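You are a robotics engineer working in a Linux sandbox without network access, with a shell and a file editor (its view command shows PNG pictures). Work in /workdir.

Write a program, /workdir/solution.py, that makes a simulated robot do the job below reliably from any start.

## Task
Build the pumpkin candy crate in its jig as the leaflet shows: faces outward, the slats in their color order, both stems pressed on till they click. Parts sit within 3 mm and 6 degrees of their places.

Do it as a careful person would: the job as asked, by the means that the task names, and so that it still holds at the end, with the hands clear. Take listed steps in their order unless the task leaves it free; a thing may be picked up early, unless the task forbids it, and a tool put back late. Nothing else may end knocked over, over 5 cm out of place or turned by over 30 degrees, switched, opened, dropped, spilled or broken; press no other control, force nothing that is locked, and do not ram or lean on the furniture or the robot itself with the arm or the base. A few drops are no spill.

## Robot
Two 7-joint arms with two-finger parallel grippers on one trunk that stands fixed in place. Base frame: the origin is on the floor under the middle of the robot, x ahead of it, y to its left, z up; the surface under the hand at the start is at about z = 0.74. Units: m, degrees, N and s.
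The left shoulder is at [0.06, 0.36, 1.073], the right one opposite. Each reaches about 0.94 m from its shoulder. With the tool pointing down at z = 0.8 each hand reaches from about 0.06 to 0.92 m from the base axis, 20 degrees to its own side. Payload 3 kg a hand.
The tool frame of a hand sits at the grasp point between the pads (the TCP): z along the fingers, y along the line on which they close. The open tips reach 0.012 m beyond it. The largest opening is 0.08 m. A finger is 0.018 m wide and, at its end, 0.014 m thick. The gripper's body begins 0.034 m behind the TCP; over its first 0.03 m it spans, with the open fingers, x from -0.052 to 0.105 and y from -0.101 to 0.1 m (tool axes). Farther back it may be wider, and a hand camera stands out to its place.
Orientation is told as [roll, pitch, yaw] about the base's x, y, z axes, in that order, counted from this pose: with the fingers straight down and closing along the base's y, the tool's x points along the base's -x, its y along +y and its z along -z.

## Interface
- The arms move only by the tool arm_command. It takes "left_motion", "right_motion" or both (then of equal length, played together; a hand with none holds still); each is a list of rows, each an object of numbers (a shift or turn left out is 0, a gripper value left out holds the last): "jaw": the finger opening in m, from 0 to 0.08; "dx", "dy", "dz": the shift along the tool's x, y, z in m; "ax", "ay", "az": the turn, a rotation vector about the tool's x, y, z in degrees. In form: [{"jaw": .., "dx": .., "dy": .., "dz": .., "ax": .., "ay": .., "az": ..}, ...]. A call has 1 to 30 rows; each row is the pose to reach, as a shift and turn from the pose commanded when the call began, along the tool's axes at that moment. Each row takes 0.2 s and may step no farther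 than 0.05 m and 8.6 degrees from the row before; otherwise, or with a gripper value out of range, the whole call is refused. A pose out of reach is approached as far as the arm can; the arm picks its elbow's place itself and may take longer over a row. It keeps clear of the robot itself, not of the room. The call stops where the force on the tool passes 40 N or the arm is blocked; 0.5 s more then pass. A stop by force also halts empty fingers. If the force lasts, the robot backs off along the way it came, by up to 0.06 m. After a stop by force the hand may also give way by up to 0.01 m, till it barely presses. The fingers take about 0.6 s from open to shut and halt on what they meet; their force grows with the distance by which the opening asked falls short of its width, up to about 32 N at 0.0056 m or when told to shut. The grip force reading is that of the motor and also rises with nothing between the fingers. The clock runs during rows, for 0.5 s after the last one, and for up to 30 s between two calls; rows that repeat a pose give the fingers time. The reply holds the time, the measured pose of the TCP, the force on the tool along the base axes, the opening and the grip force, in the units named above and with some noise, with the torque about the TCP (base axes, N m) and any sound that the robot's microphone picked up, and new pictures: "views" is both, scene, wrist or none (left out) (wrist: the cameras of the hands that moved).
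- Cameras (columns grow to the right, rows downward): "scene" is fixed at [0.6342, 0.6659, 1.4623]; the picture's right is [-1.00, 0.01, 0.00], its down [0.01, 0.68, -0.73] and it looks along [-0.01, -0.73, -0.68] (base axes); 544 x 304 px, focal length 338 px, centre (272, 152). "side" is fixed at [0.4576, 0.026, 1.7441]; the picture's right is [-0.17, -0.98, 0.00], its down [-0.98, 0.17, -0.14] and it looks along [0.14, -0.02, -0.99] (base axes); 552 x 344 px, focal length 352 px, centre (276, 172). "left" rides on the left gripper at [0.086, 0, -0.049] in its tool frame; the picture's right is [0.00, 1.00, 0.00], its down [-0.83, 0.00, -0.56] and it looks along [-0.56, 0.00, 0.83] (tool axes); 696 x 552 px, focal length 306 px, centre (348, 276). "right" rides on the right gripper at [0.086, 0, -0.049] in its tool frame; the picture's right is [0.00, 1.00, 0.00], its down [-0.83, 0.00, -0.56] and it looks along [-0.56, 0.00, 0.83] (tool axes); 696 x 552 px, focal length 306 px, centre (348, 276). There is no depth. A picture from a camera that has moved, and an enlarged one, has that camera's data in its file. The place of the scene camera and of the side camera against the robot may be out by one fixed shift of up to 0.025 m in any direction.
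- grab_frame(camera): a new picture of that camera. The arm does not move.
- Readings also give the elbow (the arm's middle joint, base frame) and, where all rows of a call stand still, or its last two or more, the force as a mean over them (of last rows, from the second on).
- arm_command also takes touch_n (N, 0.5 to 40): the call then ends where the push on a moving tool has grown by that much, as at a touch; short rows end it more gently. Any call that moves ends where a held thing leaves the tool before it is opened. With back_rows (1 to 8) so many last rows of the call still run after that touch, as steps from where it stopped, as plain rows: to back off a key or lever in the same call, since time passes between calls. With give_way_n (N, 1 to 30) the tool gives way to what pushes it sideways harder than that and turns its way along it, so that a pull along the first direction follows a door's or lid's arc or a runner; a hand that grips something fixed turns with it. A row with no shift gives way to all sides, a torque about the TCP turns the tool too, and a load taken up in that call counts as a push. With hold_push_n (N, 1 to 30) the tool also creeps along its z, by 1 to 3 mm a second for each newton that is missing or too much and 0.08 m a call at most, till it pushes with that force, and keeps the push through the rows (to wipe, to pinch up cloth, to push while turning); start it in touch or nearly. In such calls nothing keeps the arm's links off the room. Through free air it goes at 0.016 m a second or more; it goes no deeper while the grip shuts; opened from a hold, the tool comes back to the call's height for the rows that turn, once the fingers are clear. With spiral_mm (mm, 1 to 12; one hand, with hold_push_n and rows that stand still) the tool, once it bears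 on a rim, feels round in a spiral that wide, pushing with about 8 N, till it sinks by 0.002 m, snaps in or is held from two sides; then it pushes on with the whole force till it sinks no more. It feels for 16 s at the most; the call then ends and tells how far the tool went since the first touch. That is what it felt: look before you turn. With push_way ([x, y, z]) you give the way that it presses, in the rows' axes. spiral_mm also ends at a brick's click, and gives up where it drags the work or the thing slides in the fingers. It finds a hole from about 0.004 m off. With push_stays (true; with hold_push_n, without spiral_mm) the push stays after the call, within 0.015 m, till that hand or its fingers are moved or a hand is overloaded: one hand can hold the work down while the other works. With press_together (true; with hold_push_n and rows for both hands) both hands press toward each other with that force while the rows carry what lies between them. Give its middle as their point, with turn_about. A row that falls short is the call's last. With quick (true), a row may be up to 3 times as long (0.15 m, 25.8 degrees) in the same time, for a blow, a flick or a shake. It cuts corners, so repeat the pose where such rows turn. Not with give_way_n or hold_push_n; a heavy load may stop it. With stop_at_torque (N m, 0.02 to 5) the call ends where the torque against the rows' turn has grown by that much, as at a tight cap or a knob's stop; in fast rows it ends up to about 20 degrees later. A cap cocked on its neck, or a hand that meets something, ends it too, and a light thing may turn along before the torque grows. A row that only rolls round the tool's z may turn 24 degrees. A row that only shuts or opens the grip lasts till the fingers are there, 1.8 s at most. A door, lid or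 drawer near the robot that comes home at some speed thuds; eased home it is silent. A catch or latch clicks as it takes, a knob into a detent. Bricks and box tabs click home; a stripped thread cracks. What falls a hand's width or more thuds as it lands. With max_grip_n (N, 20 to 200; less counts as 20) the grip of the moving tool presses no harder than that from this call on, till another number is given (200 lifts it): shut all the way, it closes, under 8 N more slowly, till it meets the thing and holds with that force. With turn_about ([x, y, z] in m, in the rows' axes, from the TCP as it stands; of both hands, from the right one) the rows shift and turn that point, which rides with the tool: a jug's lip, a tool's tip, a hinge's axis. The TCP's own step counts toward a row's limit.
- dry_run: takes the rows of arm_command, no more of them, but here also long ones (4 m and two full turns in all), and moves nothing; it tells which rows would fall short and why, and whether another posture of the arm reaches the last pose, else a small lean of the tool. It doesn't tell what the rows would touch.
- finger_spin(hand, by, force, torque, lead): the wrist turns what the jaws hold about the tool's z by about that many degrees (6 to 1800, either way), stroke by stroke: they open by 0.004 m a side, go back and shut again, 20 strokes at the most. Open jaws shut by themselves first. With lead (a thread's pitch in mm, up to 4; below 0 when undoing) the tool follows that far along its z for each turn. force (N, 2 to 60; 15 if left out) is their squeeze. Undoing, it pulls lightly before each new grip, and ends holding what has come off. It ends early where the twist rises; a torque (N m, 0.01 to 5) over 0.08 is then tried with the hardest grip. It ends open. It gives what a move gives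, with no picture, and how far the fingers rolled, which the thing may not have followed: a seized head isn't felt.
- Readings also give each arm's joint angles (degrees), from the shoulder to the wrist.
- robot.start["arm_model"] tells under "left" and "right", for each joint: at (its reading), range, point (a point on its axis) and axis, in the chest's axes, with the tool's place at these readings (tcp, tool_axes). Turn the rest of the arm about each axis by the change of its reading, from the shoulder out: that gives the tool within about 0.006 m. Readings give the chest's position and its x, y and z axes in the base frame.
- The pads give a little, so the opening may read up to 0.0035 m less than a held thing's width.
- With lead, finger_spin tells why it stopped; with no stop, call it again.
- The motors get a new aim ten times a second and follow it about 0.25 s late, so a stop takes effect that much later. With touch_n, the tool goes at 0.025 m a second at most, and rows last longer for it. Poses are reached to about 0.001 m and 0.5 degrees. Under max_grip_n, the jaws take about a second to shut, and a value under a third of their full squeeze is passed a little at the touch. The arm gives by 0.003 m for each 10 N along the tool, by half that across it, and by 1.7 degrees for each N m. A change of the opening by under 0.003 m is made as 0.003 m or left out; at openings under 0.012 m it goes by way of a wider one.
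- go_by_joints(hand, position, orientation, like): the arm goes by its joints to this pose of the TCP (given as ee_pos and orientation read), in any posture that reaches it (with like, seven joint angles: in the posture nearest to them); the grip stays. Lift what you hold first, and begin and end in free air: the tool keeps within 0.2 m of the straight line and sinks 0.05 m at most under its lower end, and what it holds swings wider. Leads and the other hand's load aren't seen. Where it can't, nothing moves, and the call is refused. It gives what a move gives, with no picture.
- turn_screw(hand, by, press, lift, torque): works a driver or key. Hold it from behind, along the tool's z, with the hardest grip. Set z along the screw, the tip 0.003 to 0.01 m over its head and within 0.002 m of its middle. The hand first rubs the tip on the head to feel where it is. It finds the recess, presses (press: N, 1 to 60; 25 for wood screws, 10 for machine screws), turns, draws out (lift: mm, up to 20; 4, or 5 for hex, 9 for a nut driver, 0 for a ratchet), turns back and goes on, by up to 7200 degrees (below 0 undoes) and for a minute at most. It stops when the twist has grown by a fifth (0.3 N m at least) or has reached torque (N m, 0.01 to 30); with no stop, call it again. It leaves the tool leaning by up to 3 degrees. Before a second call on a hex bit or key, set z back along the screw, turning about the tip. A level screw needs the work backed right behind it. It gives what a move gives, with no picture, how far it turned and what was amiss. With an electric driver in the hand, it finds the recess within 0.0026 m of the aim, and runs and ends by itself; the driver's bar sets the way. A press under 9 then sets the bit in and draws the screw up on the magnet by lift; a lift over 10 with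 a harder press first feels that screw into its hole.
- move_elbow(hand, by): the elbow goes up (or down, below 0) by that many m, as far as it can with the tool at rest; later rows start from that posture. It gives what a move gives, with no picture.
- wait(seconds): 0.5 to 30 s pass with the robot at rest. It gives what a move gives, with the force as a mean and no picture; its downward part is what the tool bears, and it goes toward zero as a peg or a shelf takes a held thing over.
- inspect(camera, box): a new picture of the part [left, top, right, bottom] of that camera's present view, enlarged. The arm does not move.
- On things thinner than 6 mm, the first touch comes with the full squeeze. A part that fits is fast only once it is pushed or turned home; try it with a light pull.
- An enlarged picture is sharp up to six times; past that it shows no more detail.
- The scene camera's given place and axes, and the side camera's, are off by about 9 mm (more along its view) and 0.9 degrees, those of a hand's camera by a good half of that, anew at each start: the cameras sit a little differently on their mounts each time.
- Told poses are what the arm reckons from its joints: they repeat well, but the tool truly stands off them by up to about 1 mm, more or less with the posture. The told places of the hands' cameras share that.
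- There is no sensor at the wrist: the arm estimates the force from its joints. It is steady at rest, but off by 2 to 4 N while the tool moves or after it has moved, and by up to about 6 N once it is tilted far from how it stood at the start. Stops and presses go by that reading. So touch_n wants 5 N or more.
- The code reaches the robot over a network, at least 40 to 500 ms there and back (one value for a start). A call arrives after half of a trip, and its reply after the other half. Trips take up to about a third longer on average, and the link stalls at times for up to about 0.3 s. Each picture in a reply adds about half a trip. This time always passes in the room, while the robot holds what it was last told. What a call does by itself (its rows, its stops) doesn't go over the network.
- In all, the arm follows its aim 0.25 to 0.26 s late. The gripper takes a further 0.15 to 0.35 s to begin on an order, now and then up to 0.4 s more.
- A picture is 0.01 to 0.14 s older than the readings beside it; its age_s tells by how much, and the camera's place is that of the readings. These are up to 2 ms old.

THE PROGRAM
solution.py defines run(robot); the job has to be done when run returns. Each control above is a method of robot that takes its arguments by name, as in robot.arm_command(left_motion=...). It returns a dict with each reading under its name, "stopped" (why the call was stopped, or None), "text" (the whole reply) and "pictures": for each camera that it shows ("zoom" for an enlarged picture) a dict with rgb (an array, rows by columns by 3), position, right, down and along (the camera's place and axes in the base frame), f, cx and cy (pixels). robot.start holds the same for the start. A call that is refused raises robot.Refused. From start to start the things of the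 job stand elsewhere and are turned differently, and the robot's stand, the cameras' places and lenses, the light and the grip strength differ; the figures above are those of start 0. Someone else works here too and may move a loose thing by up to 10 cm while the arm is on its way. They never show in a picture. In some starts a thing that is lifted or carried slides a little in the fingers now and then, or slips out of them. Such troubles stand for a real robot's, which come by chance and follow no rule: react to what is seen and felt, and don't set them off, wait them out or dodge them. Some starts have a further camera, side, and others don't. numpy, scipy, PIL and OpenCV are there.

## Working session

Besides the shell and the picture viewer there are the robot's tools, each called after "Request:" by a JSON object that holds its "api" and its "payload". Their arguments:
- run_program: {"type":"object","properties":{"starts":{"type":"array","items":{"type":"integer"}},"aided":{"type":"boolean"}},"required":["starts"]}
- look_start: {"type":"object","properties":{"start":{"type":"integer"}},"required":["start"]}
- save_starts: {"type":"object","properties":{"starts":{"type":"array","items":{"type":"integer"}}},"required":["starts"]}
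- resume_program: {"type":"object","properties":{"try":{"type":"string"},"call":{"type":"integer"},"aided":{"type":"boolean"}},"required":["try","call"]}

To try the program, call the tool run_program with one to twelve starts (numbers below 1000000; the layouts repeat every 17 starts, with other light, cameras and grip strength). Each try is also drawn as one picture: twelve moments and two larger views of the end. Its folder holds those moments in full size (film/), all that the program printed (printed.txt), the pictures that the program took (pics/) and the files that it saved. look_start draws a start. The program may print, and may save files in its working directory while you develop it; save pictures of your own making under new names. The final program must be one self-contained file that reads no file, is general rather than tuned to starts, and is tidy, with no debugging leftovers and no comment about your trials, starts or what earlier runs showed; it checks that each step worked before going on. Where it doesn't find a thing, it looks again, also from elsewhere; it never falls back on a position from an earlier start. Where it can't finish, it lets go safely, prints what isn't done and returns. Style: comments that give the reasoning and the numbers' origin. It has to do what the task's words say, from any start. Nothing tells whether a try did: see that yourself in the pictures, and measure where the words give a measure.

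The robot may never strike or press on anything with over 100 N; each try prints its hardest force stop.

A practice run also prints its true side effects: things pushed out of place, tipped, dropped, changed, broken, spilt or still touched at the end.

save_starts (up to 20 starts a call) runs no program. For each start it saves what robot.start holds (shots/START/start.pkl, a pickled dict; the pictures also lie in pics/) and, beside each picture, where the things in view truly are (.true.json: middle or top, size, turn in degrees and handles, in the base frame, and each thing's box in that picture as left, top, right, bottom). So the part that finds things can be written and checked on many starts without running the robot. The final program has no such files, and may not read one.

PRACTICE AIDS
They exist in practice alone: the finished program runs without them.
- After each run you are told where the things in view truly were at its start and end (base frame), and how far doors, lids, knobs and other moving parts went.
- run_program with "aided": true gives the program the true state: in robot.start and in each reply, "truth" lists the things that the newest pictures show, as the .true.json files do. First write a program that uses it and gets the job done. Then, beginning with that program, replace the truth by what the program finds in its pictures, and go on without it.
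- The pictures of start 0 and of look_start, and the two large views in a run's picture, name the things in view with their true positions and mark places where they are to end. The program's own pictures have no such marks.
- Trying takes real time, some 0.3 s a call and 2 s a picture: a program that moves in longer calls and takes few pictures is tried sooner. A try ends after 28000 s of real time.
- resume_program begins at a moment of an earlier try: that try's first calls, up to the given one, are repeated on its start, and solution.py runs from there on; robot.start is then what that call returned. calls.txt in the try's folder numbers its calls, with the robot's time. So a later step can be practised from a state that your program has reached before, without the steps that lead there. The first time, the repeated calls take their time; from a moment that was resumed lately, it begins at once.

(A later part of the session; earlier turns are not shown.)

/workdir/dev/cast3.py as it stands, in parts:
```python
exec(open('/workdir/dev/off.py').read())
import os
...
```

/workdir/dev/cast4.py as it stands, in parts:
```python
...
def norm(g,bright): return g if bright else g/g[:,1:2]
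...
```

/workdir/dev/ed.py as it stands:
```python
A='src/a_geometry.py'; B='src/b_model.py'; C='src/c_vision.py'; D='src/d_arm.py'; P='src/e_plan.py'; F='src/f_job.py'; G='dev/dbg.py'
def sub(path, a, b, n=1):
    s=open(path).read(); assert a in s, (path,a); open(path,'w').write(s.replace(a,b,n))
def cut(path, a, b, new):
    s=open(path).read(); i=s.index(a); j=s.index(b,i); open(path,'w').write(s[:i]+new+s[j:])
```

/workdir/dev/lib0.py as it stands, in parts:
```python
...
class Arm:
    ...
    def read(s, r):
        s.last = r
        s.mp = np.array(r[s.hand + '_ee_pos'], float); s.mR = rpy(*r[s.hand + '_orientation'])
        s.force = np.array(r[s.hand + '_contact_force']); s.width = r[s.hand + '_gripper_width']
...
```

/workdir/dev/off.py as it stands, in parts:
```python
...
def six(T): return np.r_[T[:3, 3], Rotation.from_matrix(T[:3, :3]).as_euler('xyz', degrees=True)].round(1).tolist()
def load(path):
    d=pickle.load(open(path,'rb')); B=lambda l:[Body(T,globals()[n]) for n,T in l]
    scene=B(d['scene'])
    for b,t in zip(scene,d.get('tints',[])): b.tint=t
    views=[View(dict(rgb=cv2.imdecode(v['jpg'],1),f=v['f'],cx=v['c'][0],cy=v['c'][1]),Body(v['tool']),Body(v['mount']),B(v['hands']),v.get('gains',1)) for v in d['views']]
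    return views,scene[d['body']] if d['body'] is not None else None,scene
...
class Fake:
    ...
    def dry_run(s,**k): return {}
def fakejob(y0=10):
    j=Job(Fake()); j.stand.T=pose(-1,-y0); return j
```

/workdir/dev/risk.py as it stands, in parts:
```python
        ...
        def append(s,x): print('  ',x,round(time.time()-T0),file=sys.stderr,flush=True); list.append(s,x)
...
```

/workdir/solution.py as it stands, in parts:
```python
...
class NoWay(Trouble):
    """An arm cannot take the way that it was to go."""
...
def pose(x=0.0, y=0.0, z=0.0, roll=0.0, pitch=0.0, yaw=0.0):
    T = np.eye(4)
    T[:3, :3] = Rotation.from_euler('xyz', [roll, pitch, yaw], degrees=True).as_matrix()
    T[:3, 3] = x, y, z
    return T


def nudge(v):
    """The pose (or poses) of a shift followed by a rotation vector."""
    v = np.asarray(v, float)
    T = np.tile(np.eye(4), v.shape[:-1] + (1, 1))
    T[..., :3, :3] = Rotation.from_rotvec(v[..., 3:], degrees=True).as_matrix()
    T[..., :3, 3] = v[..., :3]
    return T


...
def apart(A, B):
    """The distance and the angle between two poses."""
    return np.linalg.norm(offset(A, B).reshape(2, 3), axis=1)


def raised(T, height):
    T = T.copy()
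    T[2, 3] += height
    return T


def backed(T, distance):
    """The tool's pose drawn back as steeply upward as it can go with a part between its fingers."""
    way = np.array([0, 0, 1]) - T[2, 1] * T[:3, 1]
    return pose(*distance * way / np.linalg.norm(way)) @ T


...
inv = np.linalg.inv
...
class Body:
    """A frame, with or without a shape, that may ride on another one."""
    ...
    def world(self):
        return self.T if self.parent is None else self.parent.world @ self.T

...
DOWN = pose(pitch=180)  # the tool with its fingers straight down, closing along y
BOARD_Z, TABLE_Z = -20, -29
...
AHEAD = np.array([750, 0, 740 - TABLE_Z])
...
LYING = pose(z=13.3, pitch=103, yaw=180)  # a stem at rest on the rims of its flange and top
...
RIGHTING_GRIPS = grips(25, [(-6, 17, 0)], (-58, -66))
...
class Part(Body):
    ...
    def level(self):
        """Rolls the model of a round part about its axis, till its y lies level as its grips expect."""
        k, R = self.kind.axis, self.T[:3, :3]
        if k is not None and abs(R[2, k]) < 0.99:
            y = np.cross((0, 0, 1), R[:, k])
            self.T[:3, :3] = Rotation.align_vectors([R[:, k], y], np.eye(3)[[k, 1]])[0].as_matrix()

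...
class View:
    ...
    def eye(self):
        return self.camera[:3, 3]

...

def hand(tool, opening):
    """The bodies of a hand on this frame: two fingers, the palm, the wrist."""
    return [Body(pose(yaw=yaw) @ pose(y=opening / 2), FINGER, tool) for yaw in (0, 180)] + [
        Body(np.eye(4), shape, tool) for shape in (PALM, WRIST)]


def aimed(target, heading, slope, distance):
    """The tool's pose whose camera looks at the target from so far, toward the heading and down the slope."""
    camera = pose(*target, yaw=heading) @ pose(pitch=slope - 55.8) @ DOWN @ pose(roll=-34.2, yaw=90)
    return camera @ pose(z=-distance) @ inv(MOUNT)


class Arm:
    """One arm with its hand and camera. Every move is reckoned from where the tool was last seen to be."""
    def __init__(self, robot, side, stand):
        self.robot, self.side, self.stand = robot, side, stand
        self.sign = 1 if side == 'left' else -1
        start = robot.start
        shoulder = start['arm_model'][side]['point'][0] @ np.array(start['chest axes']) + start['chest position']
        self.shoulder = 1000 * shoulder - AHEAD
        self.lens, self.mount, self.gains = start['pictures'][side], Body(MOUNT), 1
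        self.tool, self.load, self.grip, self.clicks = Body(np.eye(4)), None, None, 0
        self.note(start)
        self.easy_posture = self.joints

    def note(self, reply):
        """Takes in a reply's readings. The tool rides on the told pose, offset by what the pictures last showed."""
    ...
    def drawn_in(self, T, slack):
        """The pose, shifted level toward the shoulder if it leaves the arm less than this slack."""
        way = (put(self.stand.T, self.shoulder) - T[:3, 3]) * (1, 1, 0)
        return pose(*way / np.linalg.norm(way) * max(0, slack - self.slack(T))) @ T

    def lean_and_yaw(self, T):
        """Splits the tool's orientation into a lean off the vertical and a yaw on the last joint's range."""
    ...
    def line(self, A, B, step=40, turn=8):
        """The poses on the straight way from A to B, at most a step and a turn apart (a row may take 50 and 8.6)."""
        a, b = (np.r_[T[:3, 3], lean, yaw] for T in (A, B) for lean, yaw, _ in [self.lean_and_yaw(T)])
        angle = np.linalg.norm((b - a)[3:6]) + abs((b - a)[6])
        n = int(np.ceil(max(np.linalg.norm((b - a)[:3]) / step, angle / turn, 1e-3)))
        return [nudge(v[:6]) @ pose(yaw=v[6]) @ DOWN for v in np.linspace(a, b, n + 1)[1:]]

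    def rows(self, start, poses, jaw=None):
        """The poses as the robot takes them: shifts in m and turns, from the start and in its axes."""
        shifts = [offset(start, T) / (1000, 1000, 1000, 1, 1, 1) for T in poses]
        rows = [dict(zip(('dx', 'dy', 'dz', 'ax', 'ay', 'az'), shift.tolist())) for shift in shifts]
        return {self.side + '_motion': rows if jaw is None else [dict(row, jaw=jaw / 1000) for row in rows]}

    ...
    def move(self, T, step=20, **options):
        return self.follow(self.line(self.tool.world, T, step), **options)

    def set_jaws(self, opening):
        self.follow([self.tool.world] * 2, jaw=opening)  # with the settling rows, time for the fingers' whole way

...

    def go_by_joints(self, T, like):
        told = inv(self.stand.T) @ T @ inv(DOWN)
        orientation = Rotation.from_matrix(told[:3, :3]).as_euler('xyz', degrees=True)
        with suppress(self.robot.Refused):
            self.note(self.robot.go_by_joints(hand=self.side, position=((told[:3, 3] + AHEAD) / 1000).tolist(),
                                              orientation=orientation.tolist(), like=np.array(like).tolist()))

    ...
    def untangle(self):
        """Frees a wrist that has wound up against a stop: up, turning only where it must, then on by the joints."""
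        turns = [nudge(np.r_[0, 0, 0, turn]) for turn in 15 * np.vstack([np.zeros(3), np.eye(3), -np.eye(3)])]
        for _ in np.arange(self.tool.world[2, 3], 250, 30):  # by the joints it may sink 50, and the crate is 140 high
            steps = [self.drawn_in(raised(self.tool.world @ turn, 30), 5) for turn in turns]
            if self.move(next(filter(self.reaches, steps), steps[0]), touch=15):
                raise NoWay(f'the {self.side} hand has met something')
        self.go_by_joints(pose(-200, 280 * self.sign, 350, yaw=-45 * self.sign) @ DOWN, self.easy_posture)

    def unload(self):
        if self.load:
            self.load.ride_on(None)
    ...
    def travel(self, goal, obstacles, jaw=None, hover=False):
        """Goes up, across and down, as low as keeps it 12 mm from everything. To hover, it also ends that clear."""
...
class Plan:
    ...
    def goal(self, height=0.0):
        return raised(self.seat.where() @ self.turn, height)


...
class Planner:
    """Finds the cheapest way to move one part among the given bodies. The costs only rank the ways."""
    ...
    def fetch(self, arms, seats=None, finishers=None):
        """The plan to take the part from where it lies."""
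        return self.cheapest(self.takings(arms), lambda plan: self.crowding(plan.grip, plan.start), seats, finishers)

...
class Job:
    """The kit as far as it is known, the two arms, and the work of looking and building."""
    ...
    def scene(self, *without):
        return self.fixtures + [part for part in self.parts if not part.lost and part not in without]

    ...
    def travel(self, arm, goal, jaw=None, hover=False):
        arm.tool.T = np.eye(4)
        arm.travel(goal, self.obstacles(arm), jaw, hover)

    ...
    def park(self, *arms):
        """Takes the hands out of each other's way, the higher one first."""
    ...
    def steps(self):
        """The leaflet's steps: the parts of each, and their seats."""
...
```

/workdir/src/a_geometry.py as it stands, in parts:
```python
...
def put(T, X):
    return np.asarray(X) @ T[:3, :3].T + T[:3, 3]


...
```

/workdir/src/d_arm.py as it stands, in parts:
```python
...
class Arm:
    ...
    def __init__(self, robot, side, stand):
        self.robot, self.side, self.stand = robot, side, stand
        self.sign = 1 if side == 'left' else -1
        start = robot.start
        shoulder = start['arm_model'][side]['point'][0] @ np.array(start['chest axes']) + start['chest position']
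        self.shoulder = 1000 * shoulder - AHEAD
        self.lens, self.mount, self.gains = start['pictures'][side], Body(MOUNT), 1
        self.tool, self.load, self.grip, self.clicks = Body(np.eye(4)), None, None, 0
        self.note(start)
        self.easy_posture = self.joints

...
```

```bash
cd /workdir && python3 - <<'E'
exec(open('dev/ed.py').read())
cut(D,"        angle = np.linalg.norm((b - a)[3:6])","    def rows(",'''        # Swung round from one far lean to another, the hand would cross the forearm's line, where the wrist
        # flips and winds up. So it passes through the upright.
        swings = np.linalg.norm(np.cross(a[3:6], b[3:6])) > SWING
        stops, way = [a, (a + b) / 2 * (1, 1, 1, 0, 0, 0, 1), b] if swings else [a, b], []
        for a, b in zip(stops, stops[1:]):
            angle = np.linalg.norm((b - a)[3:6]) + abs((b - a)[6])
            n = int(np.ceil(max(np.linalg.norm((b - a)[:3]) / step, angle / turn, 1e-3)))
            way += [nudge(v[:6]) @ pose(yaw=v[6]) @ DOWN for v in np.linspace(a, b, n + 1)[1:]]
        return way

''')
E
cat > dev/probe_swing.py <<'E'


SWING = 1225
def run(robot):
    global SWING
    import pickle
    j = Job(robot); real = Arm.follow; out = []; rng = np.random.default_rng(1)
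    j.slats = [j.slats[i] for i in (5, 2, 0, 3, 1, 4)]
    order = [(p, seats[i], seats) for parts, seats in j.steps() for i, p in enumerate(parts)]
    for p, seat, _ in order[:11]: p.T = seat.where()
    stem, seats = j.stems[0], order[11][2]
    trail = []
    def paper(a, poses, jaw=None, touch=None):
        if jaw is not None: a.opening = jaw or 25
        trail.extend(poses); a.tool = Body(np.eye(4), parent=Body(poses[-1]))
        if a.load: a.load.parent = a.tool
    first = robot.start['left_ee_pos'][0] > 0.5570 and robot.start['left_ee_pos'][0] < 0.5572
    for y0 in (-90, 10) if first else (-40, 60):
        j.stand.T = pose(-1, -y0); j.park(*j.arms)
        for (x, y), yaw, seat in product(((-112, -80), (-112, 80), (-190, -85), (-190, 85)), range(-70, 71, 20), seats):
            stem.T, stem.lost = pose(x + rng.normal() * 4, y + rng.normal() * 6, BOARD_Z, yaw=yaw + rng.uniform(-10, 10)) @ pose(10) @ LYING, False
            stem.level(); row = [y0, x, y, yaw, seats.index(seat)]
            for SWING in (1e9, 1225):
                plan = Planner(stem, j.scene(stem)).fetch(j.arms, [seat])
                if not plan: row.append(None); continue
                a = plan.arm; tool, op = a.tool, a.opening; trail[:] = [tool.world]; Arm.follow = paper
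                try:
                    T = stem.world @ plan.grip.T; S = stem.T
                    j.travel(a, backed(T, 60), plan.grip.opening); a.move(T); a.set_jaws(0)
                    a.load = stem; stem.T, stem.parent = inv(plan.grip.T), a.tool
                    a.move(raised(T, 25)); k0 = len(trail)
                    j.travel(a, pose(*seat.lead) @ plan.goal() @ inv(stem.T), hover=True)
                    j.travel(a, plan.goal(seat.clear + 15) @ inv(stem.T)); k1 = len(trail); a.move(plan.goal(plan.drop) @ inv(stem.T))
                    a.load = None; a.move(backed(a.tool.world, 40))
                    j.travel(a, aimed((-50, 40 * a.sign, 0), -60 * a.sign, 45, 600))
                    s = np.cumsum([0] + [apart(A, B) @ (1, 4) for A, B in zip(trail, trail[1:])])
                    way = [trail[min(np.searchsorted(s, t), len(s) - 1)] for t in np.linspace(0, s[-1], 31)[1:]]
                    r = robot.dry_run(**a.rows(trail[0], way))
                    bad = ' '.join(str(r[k])[:110] for k in r if 'fall short' in k)
                except (Trouble, robot.Refused) as e:
                    bad = 'X ' + str(e)[:60]; k0 = k1 = 0
                Arm.follow = real; a.tool, a.opening, a.load = tool, op, None; stem.T, stem.parent = S, None
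                row.append((a.side, round(plan.cost, 1), k1 - k0, round(max([T[2, 3] for T in trail[k0:k1] if T[0, 3] < -130], default=0)), a.lean_and_yaw(T)[0][:2].round().tolist(), a.lean_and_yaw(plan.goal() @ plan.grip.T)[0][:2].round().tolist(), bad))
            out.append(row)
    pickle.dump(out, open('out.pkl', 'wb'))
    for k in (5, 6): print(len(out), 'planned', sum(r[k] is not None for r in out), 'short', sum(bool(r[k] and r[k][-1]) for r in out))
E
cat src/*.py dev/probe_swing.py > solution.py; python3 -c "import solution"
```

```text
(no output)
```

Request:
{"api": "run_program", "payload": {"starts": [0,1], "aided": true}}

```text
start 0: the program ran to its end; ended at 430 s after 418 calls; force stops 0; side effects: none; picture: runs/045_start0/film.png
truly, at the start (base frame, m): pumpkin end middle [0.766, -0.18, 0.815], turned 90.0 degrees; crate divider middle [0.606, -0.18, 0.794], turned -90.0 degrees; pumpkin end middle [0.766, -0.265, 0.815], turned -90.0 degrees; crate divider middle [0.606, -0.265, 0.794], turned -90.0 degrees; black crate slat middle [0.66, 0.245, 0.765], turned -90.0 degrees; black crate slat middle [0.786, 0.245, 0.765], turned -90.0 degrees; green crate slat middle [0.576, 0.245, 0.765], turned -90.0 degrees; green crate slat middle [0.702, 0.245, 0.765], turned -90.0 degrees; purple crate slat middle [0.618, 0.245, 0.765], turned -90.0 degrees; purple crate slat middle [0.744, 0.245, 0.765], turned -90.0 degrees; dowel handle middle [0.595, 0.01, 0.765], turned -90.0 degrees; pumpkin stem middle [0.596, 0.132, 0.772], turned -90.0 degrees; pumpkin stem middle [0.631, -0.102, 0.76], turned 105.0 degrees; folded orange t-shirt middle [0.706, 0.496, 0.771], turned -89.0 degrees; folded orange t-shirt middle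 [0.716, 0.5, 0.75], turned -91.0 degrees; crate assembly board middle [0.701, 0.01, 0.753], turned -90.0 degrees
truly, at the end (base frame, m): pumpkin end middle [0.766, -0.18, 0.815], turned 90.0 degrees; crate divider middle [0.606, -0.18, 0.794], turned -90.0 degrees; pumpkin end middle [0.766, -0.265, 0.815], turned -90.0 degrees; crate divider middle [0.606, -0.265, 0.794], turned -90.0 degrees; black crate slat middle [0.66, 0.245, 0.765], turned -90.0 degrees; black crate slat middle [0.786, 0.245, 0.765], turned -90.0 degrees; green crate slat middle [0.576, 0.245, 0.765], turned -90.0 degrees; green crate slat middle [0.702, 0.245, 0.765], turned -90.0 degrees; purple crate slat middle [0.618, 0.245, 0.765], turned -90.0 degrees; purple crate slat middle [0.744, 0.245, 0.765], turned -90.0 degrees; dowel handle middle [0.595, 0.01, 0.765], turned -90.0 degrees; pumpkin stem middle [0.596, 0.132, 0.772], turned -90.0 degrees; pumpkin stem middle [0.631, -0.102, 0.76], turned 105.0 degrees
128 planned 74 short 0
128 planned 74 short 0

start 1: the program ran to its end; ended at 457 s after 421 calls; force stops 0; side effects: none; picture: runs/045_start1/film.png
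truly, at the start (base frame, m): pumpkin end middle [0.766, -0.18, 0.815], turned 90.0 degrees; crate divider middle [0.606, -0.18, 0.794], turned -90.0 degrees; pumpkin end middle [0.766, -0.265, 0.815], turned -90.0 degrees; crate divider middle [0.606, -0.265, 0.794], turned -90.0 degrees; black crate slat middle [0.66, 0.245, 0.765], turned -90.0 degrees; black crate slat middle [0.786, 0.245, 0.765], turned -90.0 degrees; green crate slat middle [0.576, 0.245, 0.765], turned -90.0 degrees; green crate slat middle [0.702, 0.245, 0.765], turned -90.0 degrees; purple crate slat middle [0.618, 0.245, 0.765], turned -90.0 degrees; purple crate slat middle [0.744, 0.245, 0.765], turned -90.0 degrees; dowel handle middle [0.595, 0.01, 0.765], turned -90.0 degrees; pumpkin stem middle [0.596, 0.132, 0.772], turned -90.0 degrees; pumpkin stem middle [0.919, -0.128, 0.751], turned -172.0 degrees; crate assembly board middle [0.701, 0.01, 0.753], turned -90.0 degrees; crate floor middle [0.751, 0.01, 0.759], turned -90.0 degrees; pumpkin lid middle [0.786, -0.415, 0.777], turned -90.0 degrees
truly, at the end (base frame, m): pumpkin end middle [0.766, -0.18, 0.815], turned 90.0 degrees; crate divider middle [0.606, -0.18, 0.794], turned -90.0 degrees; pumpkin end middle [0.766, -0.265, 0.815], turned -90.0 degrees; crate divider middle [0.606, -0.265, 0.794], turned -90.0 degrees; black crate slat middle [0.66, 0.245, 0.765], turned -90.0 degrees; black crate slat middle [0.786, 0.245, 0.765], turned -90.0 degrees; green crate slat middle [0.576, 0.245, 0.765], turned -90.0 degrees; green crate slat middle [0.702, 0.245, 0.765], turned -90.0 degrees; purple crate slat middle [0.618, 0.245, 0.765], turned -90.0 degrees; purple crate slat middle [0.744, 0.245, 0.765], turned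 -90.0 degrees; dowel handle middle [0.595, 0.01, 0.765], turned -90.0 degrees; pumpkin stem middle [0.596, 0.132, 0.772], turned -90.0 degrees; pumpkin stem middle [0.919, -0.128, 0.751], turned -172.0 degrees; folded orange t-shirt middle [0.706, 0.496, 0.771], turned -89.0 degrees
128 planned 74 short 0
128 planned 74 short 0
```

```bash
cd /workdir && sed -n 540,562p runs/044_start1014/calls.txt | tr '\n' ';'; grep -n "   J " runs/044_start1014/log.txt | tail -4 | cut -c1-200; python3 - <<'E'
import pickle,numpy as np
o=pickle.load(open('/workdir/runs/045_start1/out.pkl','rb'))+pickle.load(open('/workdir/runs/045_start0/out.pkl','rb'))
for r in o:
    if r[:3]==[-40,-190,-85] and r[5]: print(r[3:])
ok=[r for r in o if r[5]]
print([np.mean([r[k][2:4] for r in ok],0) for k in (5,6)])
E
cat > dev/probe_swing2.py <<'E'


SWING = 1225
def run(robot):
    global SWING
    j = Job(robot); j.stand.T = pose(-1, 40); a = j.left
    j.slats = [j.slats[i] for i in (5, 2, 0, 3, 1, 4)]
    order = [(p, seats[i], seats) for parts, seats in j.steps() for i, p in enumerate(parts)]
    for p, seat, _ in order[:11]: p.T = seat.where()
    stem, seat = j.stems[0], order[11][2][0]
    a.grip = RIGHTING_GRIPS[0]; a.load = stem; stem.T, stem.parent, stem.lost = inv(a.grip.T), a.tool, False
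    T0, J0 = a.tool.world, a.joints
    G = pose(0.3, 92.6, 133.0 - 3.5, -0.1, -57.7, -89.7) @ inv(DOWN)
    real = Arm.follow
    def slow(a, poses, jaw=None, touch=None):
        for i in range(0, len(poses), 3):
            real(a, poses[i:i + 3], jaw, touch)
            l, y, _ = a.lean_and_yaw(a.tool.world)
            print(*np.r_[a.tool.world[:3, 3], l[:2], y].round().astype(int), '|', *np.round(a.joints).astype(int))
    print(T0[:3, 3].round(), np.round(J0))
    for SWING in (1225, 1e9):
        Arm.follow = slow
        try: j.travel(a, pose(*seat.lead) @ G, hover=True)
        except Trouble as e: print(e)
        Arm.follow = real
        if SWING < 1e6: j.travel(a, T0); print('back', np.round(a.joints))
E
cat src/*.py dev/probe_swing2.py > solution.py; python3 -c "import solution"
```

```text
540 1052.8 s arm_command;541 1054.2 s arm_command;542 1055.0 s dry_run;543 1055.2 s dry_run;544 1061.3 s arm_command;545 1063.3 s arm_command;546 1063.4 s inspect;547 1065.2 s arm_command;548 1068.2 s arm_command;549 1069.9 s arm_command;550 1071.5 s arm_command;551 1073.2 s arm_command;552 1074.8 s arm_command;553 1076.5 s arm_command;554 1078.1 s arm_command;555 1079.8 s arm_command;556 1082.2 s arm_command;557 1082.4 s dry_run;558 1082.6 s dry_run;559 1088.8 s arm_command;560 1090.4 s arm_command;561 1092.0 s arm_command;562 1092.2 s dry_run;16:[   48]       J 55 left [7, -18, -1, 127, 10, 65, -58] elbow [0.039, 0.364, 1.3991] at [0.5339, 0.2862, 1.16] [-0.1, -11.0, -60.0]
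22:[   60]       J 71 right [1, -18, -5, 127, 9, 67, -67] elbow [0.038, -0.3671, 1.399] at [0.5346, -0.3664, 1.16] [0.0, -10.8, 60.1]
53:[  106]       J 151 right [7, -18, -10, 127, 7, 67, -66] elbow [0.0389, -0.377, 1.3981] at [0.5354, -0.3671, 1.159] [0.1, -11.1, 60.1]
184:[  222]       J 501 right [0, -18, -4, 126, 9, 67, -67] elbow [0.04, -0.3669, 1.3988] at [0.536, -0.3675, 1.1596] [0.3, -10.9, 60.0]
[-70, 0, ('right', np.float64(27.7), 42, 48, [-43.0, -14.0], [-0.0, -58.0], ''), ('right', np.float64(27.7), 47, 51, [-43.0, -14.0], [-0.0, -58.0], '')]
[-70, 1, ('right', np.float64(25.7), 44, 56, [-43.0, -14.0], [-29.0, -50.0], ''), ('right', np.float64(25.7), 52, 56, [-43.0, -14.0], [-29.0, -50.0], '')]
[-30, 1, ('right', np.float64(21.1), 39, 63, [-19.0, -41.0], [58.0, -0.0], ''), ('right', np.float64(21.1), 44, 95, [-19.0, -41.0], [58.0, -0.0], '')]
[-10, 0, ('left', np.float64(22.4), 43, 65, [-10.0, -44.0], [-58.0, 0.0], ''), ('left', np.float64(22.4), 51, 95, [-10.0, -44.0], [-58.0, 0.0], '')]
[-10, 1, ('right', np.float64(21.5), 39, 63, [-8.0, -44.0], [58.0, -0.0], ''), ('right', np.float64(21.5), 46, 95, [-8.0, -44.0], [58.0, -0.0], '')]
[10, 0, ('left', np.float64(21.6), 42, 80, [11.0, -44.0], [-58.0, 0.0], ''), ('left', np.float64(21.6), 47, 95, [11.0, -44.0], [-58.0, 0.0], '')]
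[10, 1, ('left', np.float64(21.6), 43, 48, [6.0, -45.0], [-29.0, -50.0], ''), ('left', np.float64(21.6), 56, 86, [6.0, -45.0], [-29.0, -50.0], '')]
[30, 0, ('left', np.float64(21.3), 42, 80, [19.0, -41.0], [-58.0, 0.0], ''), ('left', np.float64(21.3), 46, 95, [19.0, -41.0], [-58.0, 0.0], '')]
[30, 1, ('left', np.float64(21.9), 43, 55, [24.0, -38.0], [-0.0, -58.0], ''), ('left', np.float64(21.9), 56, 95, [24.0, -38.0], [-0.0, -58.0], '')]
[70, 1, ('left', np.float64(19.9), 41, 51, [40.0, -21.0], [-29.0, -50.0], ''), ('left', np.float64(19.9), 48, 86, [40.0, -21.0], [-29.0, -50.0], '')]
[array([41.85810811, 37.93918919]), array([48.08108108, 49.84459459])]
```

Request:
{"api": "resume_program", "payload": {"try": "044_start1014", "call": 557, "aided": true}}

```text
start 1014: the program crashed; ended at 1082 s after 0 calls; force stops 0; side effects: cr stem1 is still touched; picture: runs/046_start1014/film.png
truly, at the start (base frame, m): pumpkin end middle [0.766, -0.23, 0.815], turned 90.0 degrees; crate divider middle [0.606, -0.23, 0.794], turned -90.0 degrees; pumpkin end middle [0.766, -0.315, 0.815], turned -90.0 degrees; crate divider middle [0.606, -0.315, 0.794], turned -90.0 degrees; black crate slat middle [0.66, 0.195, 0.765], turned -90.0 degrees; black crate slat middle [0.786, 0.195, 0.765], turned -90.0 degrees; green crate slat middle [0.576, 0.195, 0.765], turned -90.0 degrees; green crate slat middle [0.702, 0.195, 0.765], turned -90.0 degrees; purple crate slat middle [0.618, 0.195, 0.765], turned -90.0 degrees; purple crate slat middle [0.744, 0.195, 0.765], turned -90.0 degrees; dowel handle middle [0.595, -0.04, 0.765], turned -90.0 degrees; pumpkin stem middle [0.572, 0.07, 0.76], turned 34.0 degrees; pumpkin stem middle [0.848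, -0.177, 0.76], turned 32.0 degrees; crate assembly board middle [0.701, -0.04, 0.753], turned -90.0 degrees; folded orange t-shirt middle [0.706, 0.446, 0.771], turned -89.0 degrees; pumpkin lid middle [0.786, -0.465, 0.777], turned -90.0 degrees
truly, at the end (base frame, m): pumpkin end middle [0.751, 0.043, 0.817], turned 90.0 degrees; crate divider middle [0.751, -0.015, 0.796], turned -90.0 degrees; pumpkin end middle [0.751, -0.121, 0.817], turned -90.0 degrees; crate divider middle [0.751, -0.063, 0.796], turned -90.0 degrees; black crate slat middle [0.799, -0.039, 0.782], turned -90.0 degrees; black crate slat middle [0.703, -0.039, 0.782], turned -90.0 degrees; green crate slat middle [0.799, -0.039, 0.808], turned -90.0 degrees; green crate slat middle [0.703, -0.039, 0.808], turned -90.0 degrees; purple crate slat middle [0.799, -0.04, 0.834], turned -90.0 degrees; purple crate slat middle [0.703, -0.039, 0.834], turned -90.0 degrees; dowel handle middle [0.751, -0.039, 0.873], turned -90.0 degrees; pumpkin stem middle [0.568, -0.125, 0.785], turned 123.0 degrees; pumpkin stem middle [0.64, -0.121, 0.76], turned 104.0 degrees; crate assembly board middle [0.701, -0.04, 0.753], turned -90.0 degrees; crate floor middle [0.751, -0.039, 0.759], turned -90.0 degrees; pumpkin lid middle [0.786, -0.465, 0.777], turned -90.0 degrees
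Traceback (most recent call last):
  File "solution.py", line 1829, in run
    j = Job(robot); j.stand.T = pose(-1, 40); a = j.left
  File "solution.py", line 1160, in __init__
    self.arms = self.left, self.right = [Arm(robot, side, self.stand) for side in ('left', 'right')]
                                         ~~~^^^^^^^^^^^^^^^^^^^^^^^^^
  File "solution.py", line 710, in __init__
    self.lens, self.mount, self.gains = start['pictures'][side], Body(MOUNT), 1
                                        ~~~~~~~~~~~~~~~~~^^^^^^
KeyError: 'left'
```

```bash
cd /workdir && python3 - <<'E'
exec(open('dev/ed.py').read())
sub('dev/probe_swing2.py',"    j = Job(robot);","""    robot.start = dict(robot.wait(seconds=0.5), pictures={'left': None, 'right': None}, arm_model={s: {'point': [[0.06, 0.36 * k, 0]]} for s, k in (('left', 1), ('right', -1))})
    j = Job(robot);""")
E
cat src/*.py dev/probe_swing2.py > solution.py; python3 -c "import solution"
```

```text
(no output)
```

Request:
{"api": "resume_program", "payload": {"try": "044_start1014", "call": 557, "aided": true}}

```text
start 1014: the program ran to its end; ended at 1130 s after 23 calls; force stops 0; side effects: cr stem1 is still touched; picture: runs/047_start1014/film.png
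truly, at the start (base frame, m): pumpkin end middle [0.766, -0.23, 0.815], turned 90.0 degrees; crate divider middle [0.606, -0.23, 0.794], turned -90.0 degrees; pumpkin end middle [0.766, -0.315, 0.815], turned -90.0 degrees; crate divider middle [0.606, -0.315, 0.794], turned -90.0 degrees; black crate slat middle [0.66, 0.195, 0.765], turned -90.0 degrees; black crate slat middle [0.786, 0.195, 0.765], turned -90.0 degrees; green crate slat middle [0.576, 0.195, 0.765], turned -90.0 degrees; green crate slat middle [0.702, 0.195, 0.765], turned -90.0 degrees; purple crate slat middle [0.618, 0.195, 0.765], turned -90.0 degrees; purple crate slat middle [0.744, 0.195, 0.765], turned -90.0 degrees; dowel handle middle [0.595, -0.04, 0.765], turned -90.0 degrees; pumpkin stem middle [0.572, 0.07, 0.76], turned 34.0 degrees; pumpkin stem middle [0.848, -0.177, 0.76], turned 32.0 degrees; crate assembly board middle [0.701, -0.04, 0.753], turned -90.0 degrees; folded orange t-shirt middle [0.706, 0.446, 0.771], turned -89.0 degrees; pumpkin lid middle [0.786, -0.465, 0.777], turned -90.0 degrees
truly, at the end (base frame, m): pumpkin end middle [0.751, 0.043, 0.817], turned 90.0 degrees; crate divider middle [0.751, -0.015, 0.796], turned -90.0 degrees; pumpkin end middle [0.751, -0.121, 0.817], turned -90.0 degrees; crate divider middle [0.751, -0.063, 0.796], turned -90.0 degrees; black crate slat middle [0.703, -0.039, 0.782], turned -90.0 degrees; green crate slat middle [0.799, -0.039, 0.808], turned -90.0 degrees; green crate slat middle [0.703, -0.039, 0.808], turned -90.0 degrees; purple crate slat middle [0.799, -0.04, 0.834], turned -90.0 degrees; purple crate slat middle [0.703, -0.039, 0.834], turned -90.0 degrees; dowel handle middle [0.751, -0.039, 0.873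], turned -90.0 degrees; pumpkin stem middle [0.628, 0.052, 0.839], turned 100.0 degrees; pumpkin stem middle [0.64, -0.121, 0.76], turned 104.0 degrees; crate floor middle [0.751, -0.039, 0.759], turned -90.0 degrees; crate assembly board middle [0.701, -0.04, 0.753], turned -90.0 degrees; folded orange t-shirt middle [0.706, 0.446, 0.771], turned -89.0 degrees; folded orange t-shirt middle [0.716, 0.45, 0.75], turned -91.0 degrees
[-192.  -84.   20.] [ 55.  45. -12. 101. -92.  20. -52.]
-192 -84 76 -5 -45 -187 | 54 38 -11 105 -86 21 -60
-188 -75 94 -5 -41 -183 | 51 35 -8 107 -77 20 -67
-179 -47 94 -4 -30 -171 | 40 33 1 110 -55 20 -81
-168 -20 94 -2 -18 -159 | 28 32 11 110 -36 26 -91
-158 8 95 -1 -8 -146 | 21 33 17 107 -22 36 -95
-147 34 94 -4 0 -135 | 15 34 20 105 -12 41 -94
-140 59 95 -16 0 -124 | 4 33 26 112 1 30 -99
-131 82 94 -29 0 -114 | -8 36 36 115 17 25 -108
-121 105 94 -41 0 -104 | -21 41 46 116 28 25 -115
-113 130 95 -53 -1 -93 | -32 48 54 116 37 27 -119
-111 137 79 -58 0 -90 | -34 53 54 114 38 29 -120
-109 138 47 -58 0 -90 | -33 57 52 112 38 28 -122
back [ 57.  46. -14. 101. -90.  19. -52.]
-192 -84 79 -5 -45 -187 | 56 38 -13 105 -84 20 -61
-184 -63 79 -10 -40 -178 | 53 37 -14 106 -88 11 -49
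-172 -31 79 -18 -34 -164 | 47 38 -16 104 -102 -3 -23
-160 1 79 -25 -28 -149 | 24 39 4 101 -117 -8 -4
-148 32 79 -33 -21 -136 | 7 43 16 100 -117 -15 2
-137 64 79 -40 -15 -122 | 6 48 12 95 -113 -29 11
-125 95 78 -48 -9 -108 | -17 64 44 80 -165 -32 61
the left arm fell short
```

```bash
cd /workdir && python3 - <<'E'
exec(open('dev/ed.py').read())
sub(D,'''        # Swung round from one far lean to another, the hand would cross the forearm's line, where the wrist
        # flips and winds up. So it passes through the upright.
        swings = np.linalg.norm(np.cross(a[3:6], b[3:6])) > SWING
''','''        # Swung round at a lean of 35 or more, the hand could cross the forearm's line, where the wrist
        # flips and winds up. So it then passes through the upright.
        swings = np.linalg.norm(np.cross(a[3:6], b[3:6])) > 35 ** 2
''')
cut(D,"        for _ in np.arange(self.tool.world[2, 3], 250, 30):","        self.go_by_joints(pose(-200",'''        for _ in np.arange(self.tool.world[2, 3], 250, 30):
            steps = [self.drawn_in(raised(self.tool.world @ turn, 30), 5) for turn in turns]
            with suppress(NoWay):  # a step that falls short still gains some height
                if self.move(next(filter(self.reaches, steps), steps[0]), touch=15):
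                    break
        if self.tool.world[2, 3] < 190:  # by the joints it may sink 50, and the crate is 140 high
            raise NoWay(f'the {self.side} hand cannot get clear')
''')
s=open('dev/probe_swing2.py').read()
s=s[:s.index("    T0, J0")]+'''    print(a.tool.world[:3, 3].round(), np.round(a.joints))
    g = Arm.go_by_joints
    def gg(a, *x):
        print('by joints from', a.tool.world[:3, 3].round(), np.round(a.joints)); g(a, *x)
    Arm.go_by_joints = gg
    j.park(a)
    print(a.tool.world[:3, 3].round(), np.round(a.joints), a.opening)
'''
open('dev/probe_swing3.py','w').write(s)
E
cat src/*.py dev/probe_swing3.py > solution.py; python3 -c "import solution"
```

```text
(no output)
```

Request:
{"api": "resume_program", "payload": {"try": "044_start1014", "call": 560, "aided": true}}

```text
start 1014: the program crashed; ended at 1112 s after 20 calls; force stops 0; side effects: cr stem1 is still touched; picture: runs/048_start1014/film.png
truly, at the start (base frame, m): pumpkin end middle [0.766, -0.23, 0.815], turned 90.0 degrees; crate divider middle [0.606, -0.23, 0.794], turned -90.0 degrees; pumpkin end middle [0.766, -0.315, 0.815], turned -90.0 degrees; crate divider middle [0.606, -0.315, 0.794], turned -90.0 degrees; black crate slat middle [0.66, 0.195, 0.765], turned -90.0 degrees; black crate slat middle [0.786, 0.195, 0.765], turned -90.0 degrees; green crate slat middle [0.576, 0.195, 0.765], turned -90.0 degrees; green crate slat middle [0.702, 0.195, 0.765], turned -90.0 degrees; purple crate slat middle [0.618, 0.195, 0.765], turned -90.0 degrees; purple crate slat middle [0.744, 0.195, 0.765], turned -90.0 degrees; dowel handle middle [0.595, -0.04, 0.765], turned -90.0 degrees; pumpkin stem middle [0.572, 0.07,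 0.76], turned 34.0 degrees; pumpkin stem middle [0.848, -0.177, 0.76], turned 32.0 degrees; crate assembly board middle [0.701, -0.04, 0.753], turned -90.0 degrees; folded orange t-shirt middle [0.706, 0.446, 0.771], turned -89.0 degrees; pumpkin lid middle [0.786, -0.465, 0.777], turned -90.0 degrees
truly, at the end (base frame, m): pumpkin end middle [0.751, 0.043, 0.817], turned 90.0 degrees; crate divider middle [0.751, -0.015, 0.796], turned -90.0 degrees; pumpkin end middle [0.751, -0.121, 0.817], turned -90.0 degrees; crate divider middle [0.751, -0.063, 0.796], turned -90.0 degrees; black crate slat middle [0.703, -0.039, 0.782], turned -90.0 degrees; green crate slat middle [0.799, -0.039, 0.808], turned -90.0 degrees; green crate slat middle [0.703, -0.039, 0.808], turned -90.0 degrees; purple crate slat middle [0.799, -0.04, 0.834], turned -90.0 degrees; purple crate slat middle [0.703, -0.039, 0.834], turned -90.0 degrees; dowel handle middle [0.751, -0.039, 0.873], turned -90.0 degrees; pumpkin stem middle [0.624, 0.109, 0.977], turned 122.0 degrees; pumpkin stem middle [0.64, -0.121, 0.76], turned 104.0 degrees; crate floor middle [0.751, -0.039, 0.759], turned -90.0 degrees; crate assembly board middle [0.701, -0.04, 0.753], turned -90.0 degrees; folded orange t-shirt middle [0.706, 0.446, 0.771], turned -89.0 degrees; folded orange t-shirt middle [0.716, 0.45, 0.75], turned -91.0 degrees
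[-126.   96.   80.] [ -17.   64.   44.   80. -163.  -33.   60.]
by joints from [-129.  108.  261.] [ -27.   35.   48.  100. -142.  -25.   59.]
Traceback (most recent call last):
  File "solution.py", line 1203, in park
    self.withdraw(arm)
    ~~~~~~~~~~~~~^^^^^
  File "solution.py", line 1193, in withdraw
    return self.travel(arm, pose(-130, 270 * arm.sign, 100, yaw=-45 * arm.sign) @ DOWN, hover=True)
           ~~~~~~~~~~~^^^^^^^^^^^^^^^^^^^^^^^^^^^^^^^^^^^^^^^^^^^^^^^^^^^^^^^^^^^^^^^^^^^^^^^^^^^^^
  File "solution.py", line 1189, in travel
    arm.travel(goal, self.obstacles(arm), jaw, hover)
    ~~~~~~~~~~^^^^^^^^^^^^^^^^^^^^^^^^^^^^^^^^^^^^^^^
  File "solution.py", line 880, in travel
    if self.follow([self.drawn_in(T, slack) for T in way], jaw, touch=15 if careful else None):
       ~~~~~~~~~~~^^^^^^^^^^^^^^^^^^^^^^^^^^^^^^^^^^^^^^^^^^^^^^^^^^^^^^^^^^^^^^^^^^^^^^^^^^^^
  File "solution.py", line 795, in follow
    raise NoWay(f'the {self.side} arm fell short')
<run_path>.NoWay: the left arm fell short

During handling of the above exception, another exception occurred:

Traceback (most recent call last):
  File "solution.py", line 1844, in run
    j.park(a)
    ~~~~~~^^^
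  File "solution.py", line 1206, in park
    self.withdraw(arm)
    ~~~~~~~~~~~~~^^^^^
  File "solution.py", line 1193, in withdraw
    return self.travel(arm, pose(-130, 270 * arm.sign, 100, yaw=-45 * arm.sign) @ DOWN, hover=True)
           ~~~~~~~~~~~^^^^^^^^^^^^^^^^^^^^^^^^^^^^^^^^^^^^^^^^^^^^^^^^^^^^^^^^^^^^^^^^^^^^^^^^^^^^^
  File "solution.py", line 1189, in travel
    arm.travel(goal, self.obstacles(arm), jaw, hover)
    ~~~~~~~~~~^^^^^^^^^^^^^^^^^^^^^^^^^^^^^^^^^^^^^^^
  File "solution.py", line 880, in travel
    if self.follow([self.drawn_in(T, slack) for T in way], jaw, touch=15 if careful else None):
       ~~~~~~~~~~~^^^^^^^^^^^^^^^^^^^^^^^^^^^^^^^^^^^^^^^^^^^^^^^^^^^^^^^^^^^^^^^^^^^^^^^^^^^^
  File "solution.py", line 795, in follow
    raise NoWay(f'the {self.side} arm fell short')
<run_path>.NoWay: the left arm fell short
```

```bash
cd /workdir && python3 - <<'E'
s=open('dev/probe_swing2.py').read()
s=s[:s.index("    T0, J0")]+'''    def gg(a, T, like):
        told = inv(a.stand.T) @ T @ inv(DOWN)
        o = Rotation.from_matrix(told[:3, :3]).as_euler('xyz', degrees=True)
        try:
            r = robot.go_by_joints(hand=a.side, position=((told[:3, 3] + AHEAD) / 1000).tolist(), orientation=o.tolist(), **({} if like is None else dict(like=np.array(like).tolist())))
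            a.note(r); print('ok', r['stopped'], a.tool.world[:3, 3].round(), np.round(a.joints), a.opening); return True
        except robot.Refused as e: print('refused', e)
    a.easy_posture = [5.4, -6.2, 3.2, 129.2, 0.4, 56.9, 8.3]
    Arm.go_by_joints = gg
    a.untangle()
    print(a.tool.world[:3, 3].round(), np.round(a.joints), a.opening)
    if abs(a.joints[4]) < 90:
        j.park(a); print(a.tool.world[:3, 3].round(), np.round(a.joints), a.opening)
'''
open('dev/probe_swing3.py','w').write(s)
E
cat src/*.py dev/probe_swing3.py > solution.py; python3 -c "import solution"
```

```text
(no output)
```

Request:
{"api": "resume_program", "payload": {"try": "044_start1014", "call": 560, "aided": true}}

```text
start 1014: the program ran to its end; ended at 1109 s after 20 calls; force stops 0; side effects: cr stem1 is still touched; picture: runs/049_start1014/film.png
truly, at the start (base frame, m): pumpkin end middle [0.766, -0.23, 0.815], turned 90.0 degrees; crate divider middle [0.606, -0.23, 0.794], turned -90.0 degrees; pumpkin end middle [0.766, -0.315, 0.815], turned -90.0 degrees; crate divider middle [0.606, -0.315, 0.794], turned -90.0 degrees; black crate slat middle [0.66, 0.195, 0.765], turned -90.0 degrees; black crate slat middle [0.786, 0.195, 0.765], turned -90.0 degrees; green crate slat middle [0.576, 0.195, 0.765], turned -90.0 degrees; green crate slat middle [0.702, 0.195, 0.765], turned -90.0 degrees; purple crate slat middle [0.618, 0.195, 0.765], turned -90.0 degrees; purple crate slat middle [0.744, 0.195, 0.765], turned -90.0 degrees; dowel handle middle [0.595, -0.04, 0.765], turned -90.0 degrees; pumpkin stem middle [0.572, 0.07, 0.76], turned 34.0 degrees; pumpkin stem middle [0.848, -0.177, 0.76], turned 32.0 degrees; crate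 assembly board middle [0.701, -0.04, 0.753], turned -90.0 degrees; folded orange t-shirt middle [0.706, 0.446, 0.771], turned -89.0 degrees; pumpkin lid middle [0.786, -0.465, 0.777], turned -90.0 degrees
truly, at the end (base frame, m): pumpkin end middle [0.751, 0.043, 0.817], turned 90.0 degrees; crate divider middle [0.751, -0.015, 0.796], turned -90.0 degrees; pumpkin end middle [0.751, -0.121, 0.817], turned -90.0 degrees; crate divider middle [0.751, -0.063, 0.796], turned -90.0 degrees; black crate slat middle [0.703, -0.039, 0.782], turned -90.0 degrees; green crate slat middle [0.799, -0.039, 0.808], turned -90.0 degrees; green crate slat middle [0.703, -0.039, 0.808], turned -90.0 degrees; purple crate slat middle [0.799, -0.04, 0.834], turned -90.0 degrees; purple crate slat middle [0.703, -0.039, 0.834], turned -90.0 degrees; dowel handle middle [0.751, -0.039, 0.873], turned -90.0 degrees; pumpkin stem middle [0.631, 0.054, 1.022], turned 116.0 degrees; pumpkin stem middle [0.64, -0.121, 0.76], turned 104.0 degrees; crate floor middle [0.751, -0.039, 0.759], turned -90.0 degrees; crate assembly board middle [0.701, -0.04, 0.753], turned -90.0 degrees
refused it found no way there; nothing moved
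[-125.   96.  260.] [  -6.   26.   26.   98. -142.  -24.   64.] 23.8
```

```bash
cd /workdir && python3 - <<'E'
exec(open('/workdir/dev/off.py').read())
s=Fake(1014).start; m=s['arm_model']['left']; print(m['at'], s['left_ee_pos'], s['chest position'], s['chest axes'], m['tcp'], m['tool_axes'])
def fk(q):
    T=np.eye(4)
    for p,a,t in zip(1000*np.array(m['point']),np.array(m['axis']),np.subtract(q,m['at'])):
        T=T@pose(*p)@nudge(np.r_[0,0,0,t*a])@pose(*-p)
    return put(T,1000*np.array(m['tcp']))+(0,0,1073)-AHEAD+(-1,40,0)
a=np.array([-6,26,26,98,-142,-24,64])
for b in ([12,-15,0,125,0,50,-37],m['at']):
    print(np.array([fk(q) for q in np.linspace(a,b,7)]).round().tolist())
print(np.array([[Fake(n).start[k+'_ee_pos'] for k in ('left','right')] for n in range(1000,1099)]).reshape(-1,6).min(0),np.array([[Fake(n).start[k+'_ee_pos'] for k in ('left','right')] for n in range(1000,1099)]).reshape(-1,6).max(0))
E
```

```text
[10.97, 11.38, 4.52, 100.16, -0.97, 68.52, 15.73] [0.6571, 0.1987, 1.0954] [0.0, -0.0002, 1.073] [[1.0, 0.0004, 0.0], [-0.0004, 1.0, 0.0], [0.0, 0.0, 1.0]] [0.6571, 0.1987, 0.0225] [[-1.0, 0.0005, 0.0004], [0.0005, 1.0, 0.0003], [-0.0004, 0.0003, -1.0]]
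[[-120.0, 100.0, 259.0], [-79.0, 90.0, 324.0], [-44.0, 119.0, 383.0], [-32.0, 176.0, 423.0], [-51.0, 239.0, 437.0], [-97.0, 282.0, 428.0], [-162.0, 288.0, 412.0]]
[[-120.0, 100.0, 259.0], [-50.0, 89.0, 314.0], [7.0, 123.0, 358.0], [33.0, 182.0, 375.0], [21.0, 236.0, 365.0], [-26.0, 259.0, 341.0], [-94.0, 239.0, 326.0]]
[ 0.41  0.06  0.99  0.38 -0.63  0.99] [ 0.68  0.58  1.1   0.66 -0.13  1.1 ]
```

```bash
cd /workdir && python3 - <<'E'
exec(open('dev/ed.py').read())
sub(A,'''def nudge(v):''','''def pose_of(position, axes):
    """The pose of a frame as the robot tells it: its position in m, and its three axes."""
    T = pose(*np.multiply(position, 1000))
    T[:3, :3] = np.transpose(axes)
    return T


def nudge(v):''')
cut(D,"        shoulder = start['arm_model']","        self.lens,",'''        self.model = start['arm_model'][side]
        self.chest = pose(*-AHEAD) @ pose_of(start['chest position'], start['chest axes'])
        self.shoulder = put(self.chest, np.multiply(self.model['point'][0], 1000))
''')
sub(D,"        self.easy_posture = self.joints\n","")
sub(D,'''    def go_by_joints(self''','''    def pose_at(self, joints):
        """The tool's pose at these joint angles, by the arm model."""
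        model, T = self.model, self.stand.T @ self.chest
        for point, axis, turn in zip(model['point'], model['axis'], np.subtract(joints, model['at'])):
            pivot = pose(*np.multiply(point, 1000))
            T = T @ pivot @ nudge(np.r_[0, 0, 0, np.multiply(axis, turn)]) @ inv(pivot)
        return T @ pose_of(model['tcp'], model['tool_axes'])

    def go_by_joints(self''')
sub(D,'''        self.go_by_joints(pose(-200, 280 * self.sign, 350, yaw=-45 * self.sign) @ DOWN, self.easy_posture)
''','''        for joints in np.linspace(self.joints, EASY_POSTURE, 7)[1:]:  # in short stages, or the robot finds no way
            self.go_by_joints(self.pose_at(joints), joints)
''')
sub(D,'''def hand(tool, opening):''','''EASY_POSTURE = (0, -10, 0, 125, 0, 60, -45)  # joint angles: the arm straight ahead, its hand high and pointing down


def hand(tool, opening):''')
sub('dev/probe_swing3.py',"arm_model={s: {'point': [[0.06, 0.36 * k, 0]]} for s, k in (('left', 1), ('right', -1))}", "arm_model="+repr(__import__('pickle').load(open('shots/1014/start.pkl','rb'))['arm_model']))
E
python3 - <<'E'
exec(open('/workdir/dev/off.py').read())
j=fakejob(0)
for a in j.arms: print(a.shoulder, six(a.pose_at(EASY_POSTURE)@DOWN), six(a.pose_at(a.joints)@DOWN), six(a.tool.world@DOWN))
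print(six(j.right.pose_at([1, -18, -5, 127, 9, 67, -67])@DOWN))
E
cat src/*.py dev/probe_swing3.py > solution.py; python3 -c "import solution"
```

```text
[-690.14  360.02  303.9 ] [-176.2, 360.2, 343.4, 3.5, -3.5, -45.1] [-193.7, 284.4, 280.1, -0.0, -0.1, -0.0] [-193.9, 284.7, 279.8, 0.0, -0.0, 0.0]
[-689.86 -359.98  303.9 ] [-176.0, -359.7, 343.3, -3.5, -3.5, 45.1] [-224.3, -234.1, 318.3, 0.0, -0.0, 0.0] [-224.3, -234.7, 318.5, 0.0, -0.0, 0.0]
[-216.8, -368.6, 384.4, 0.6, -10.7, 59.9]
```

Request:
{"api": "resume_program", "payload": {"try": "044_start1014", "call": 560, "aided": true}}

```text
start 1014: the program ran to its end; ended at 1124 s after 26 calls; force stops 0; side effects: cr stem1 is still touched; picture: runs/050_start1014/film.png
truly, at the start (base frame, m): pumpkin end middle [0.766, -0.23, 0.815], turned 90.0 degrees; crate divider middle [0.606, -0.23, 0.794], turned -90.0 degrees; pumpkin end middle [0.766, -0.315, 0.815], turned -90.0 degrees; crate divider middle [0.606, -0.315, 0.794], turned -90.0 degrees; black crate slat middle [0.66, 0.195, 0.765], turned -90.0 degrees; black crate slat middle [0.786, 0.195, 0.765], turned -90.0 degrees; green crate slat middle [0.576, 0.195, 0.765], turned -90.0 degrees; green crate slat middle [0.702, 0.195, 0.765], turned -90.0 degrees; purple crate slat middle [0.618, 0.195, 0.765], turned -90.0 degrees; purple crate slat middle [0.744, 0.195, 0.765], turned -90.0 degrees; dowel handle middle [0.595, -0.04, 0.765], turned -90.0 degrees; pumpkin stem middle [0.572, 0.07, 0.76], turned 34.0 degrees; pumpkin stem middle [0.848, -0.177, 0.76], turned 32.0 degrees; crate assembly board middle [0.701, -0.04, 0.753], turned -90.0 degrees; folded orange t-shirt middle [0.706, 0.446, 0.771],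 turned -89.0 degrees; pumpkin lid middle [0.786, -0.465, 0.777], turned -90.0 degrees
truly, at the end (base frame, m): pumpkin end middle [0.751, 0.043, 0.817], turned 90.0 degrees; crate divider middle [0.751, -0.015, 0.796], turned -90.0 degrees; pumpkin end middle [0.751, -0.121, 0.817], turned -90.0 degrees; crate divider middle [0.751, -0.063, 0.796], turned -90.0 degrees; black crate slat middle [0.703, -0.039, 0.782], turned -90.0 degrees; green crate slat middle [0.799, -0.039, 0.808], turned -90.0 degrees; green crate slat middle [0.703, -0.039, 0.808], turned -90.0 degrees; purple crate slat middle [0.799, -0.04, 0.834], turned -90.0 degrees; purple crate slat middle [0.703, -0.039, 0.834], turned -90.0 degrees; dowel handle middle [0.751, -0.039, 0.873], turned -90.0 degrees; pumpkin stem middle [0.619, 0.233, 0.859], turned 162.0 degrees; pumpkin stem middle [0.64, -0.121, 0.76], turned 104.0 degrees; folded orange t-shirt middle [0.706, 0.446, 0.771], turned -89.0 degrees; folded orange t-shirt middle [0.716, 0.45, 0.75], turned -91.0 degrees; crate floor middle [0.751, -0.039, 0.759], turned -90.0 degrees; crate assembly board middle [0.701, -0.04, 0.753], turned -90.0 degrees
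ok None [-67. 112. 316.] [  -3.   19.   20.  102. -120.  -10.   47.] 23.8
ok None [-20. 174. 363.] [ -4.  14.  17. 108. -93.   3.  26.] 23.8
ok None [ -8. 263. 386.] [ -6.   8.  16. 112. -71.  18.   8.] 23.8
ok None [-38. 349. 384.] [ -9.   2.  16. 116. -48.  32.  -9.] 23.8
ok None [-100.  400.  363.] [-10.  -4.  14. 121. -22.  46. -28.] 23.8
ok None [-176.  400.  343.] [  0. -10.  -0. 125.   0.  60. -45.] 23.8
[-176.  400.  343.] [  0. -10.  -0. 125.   0.  60. -45.] 23.8
[-130.  270.   99.] [  8.  22.   5. 122.  -4.  36. -29.] 23.8
```

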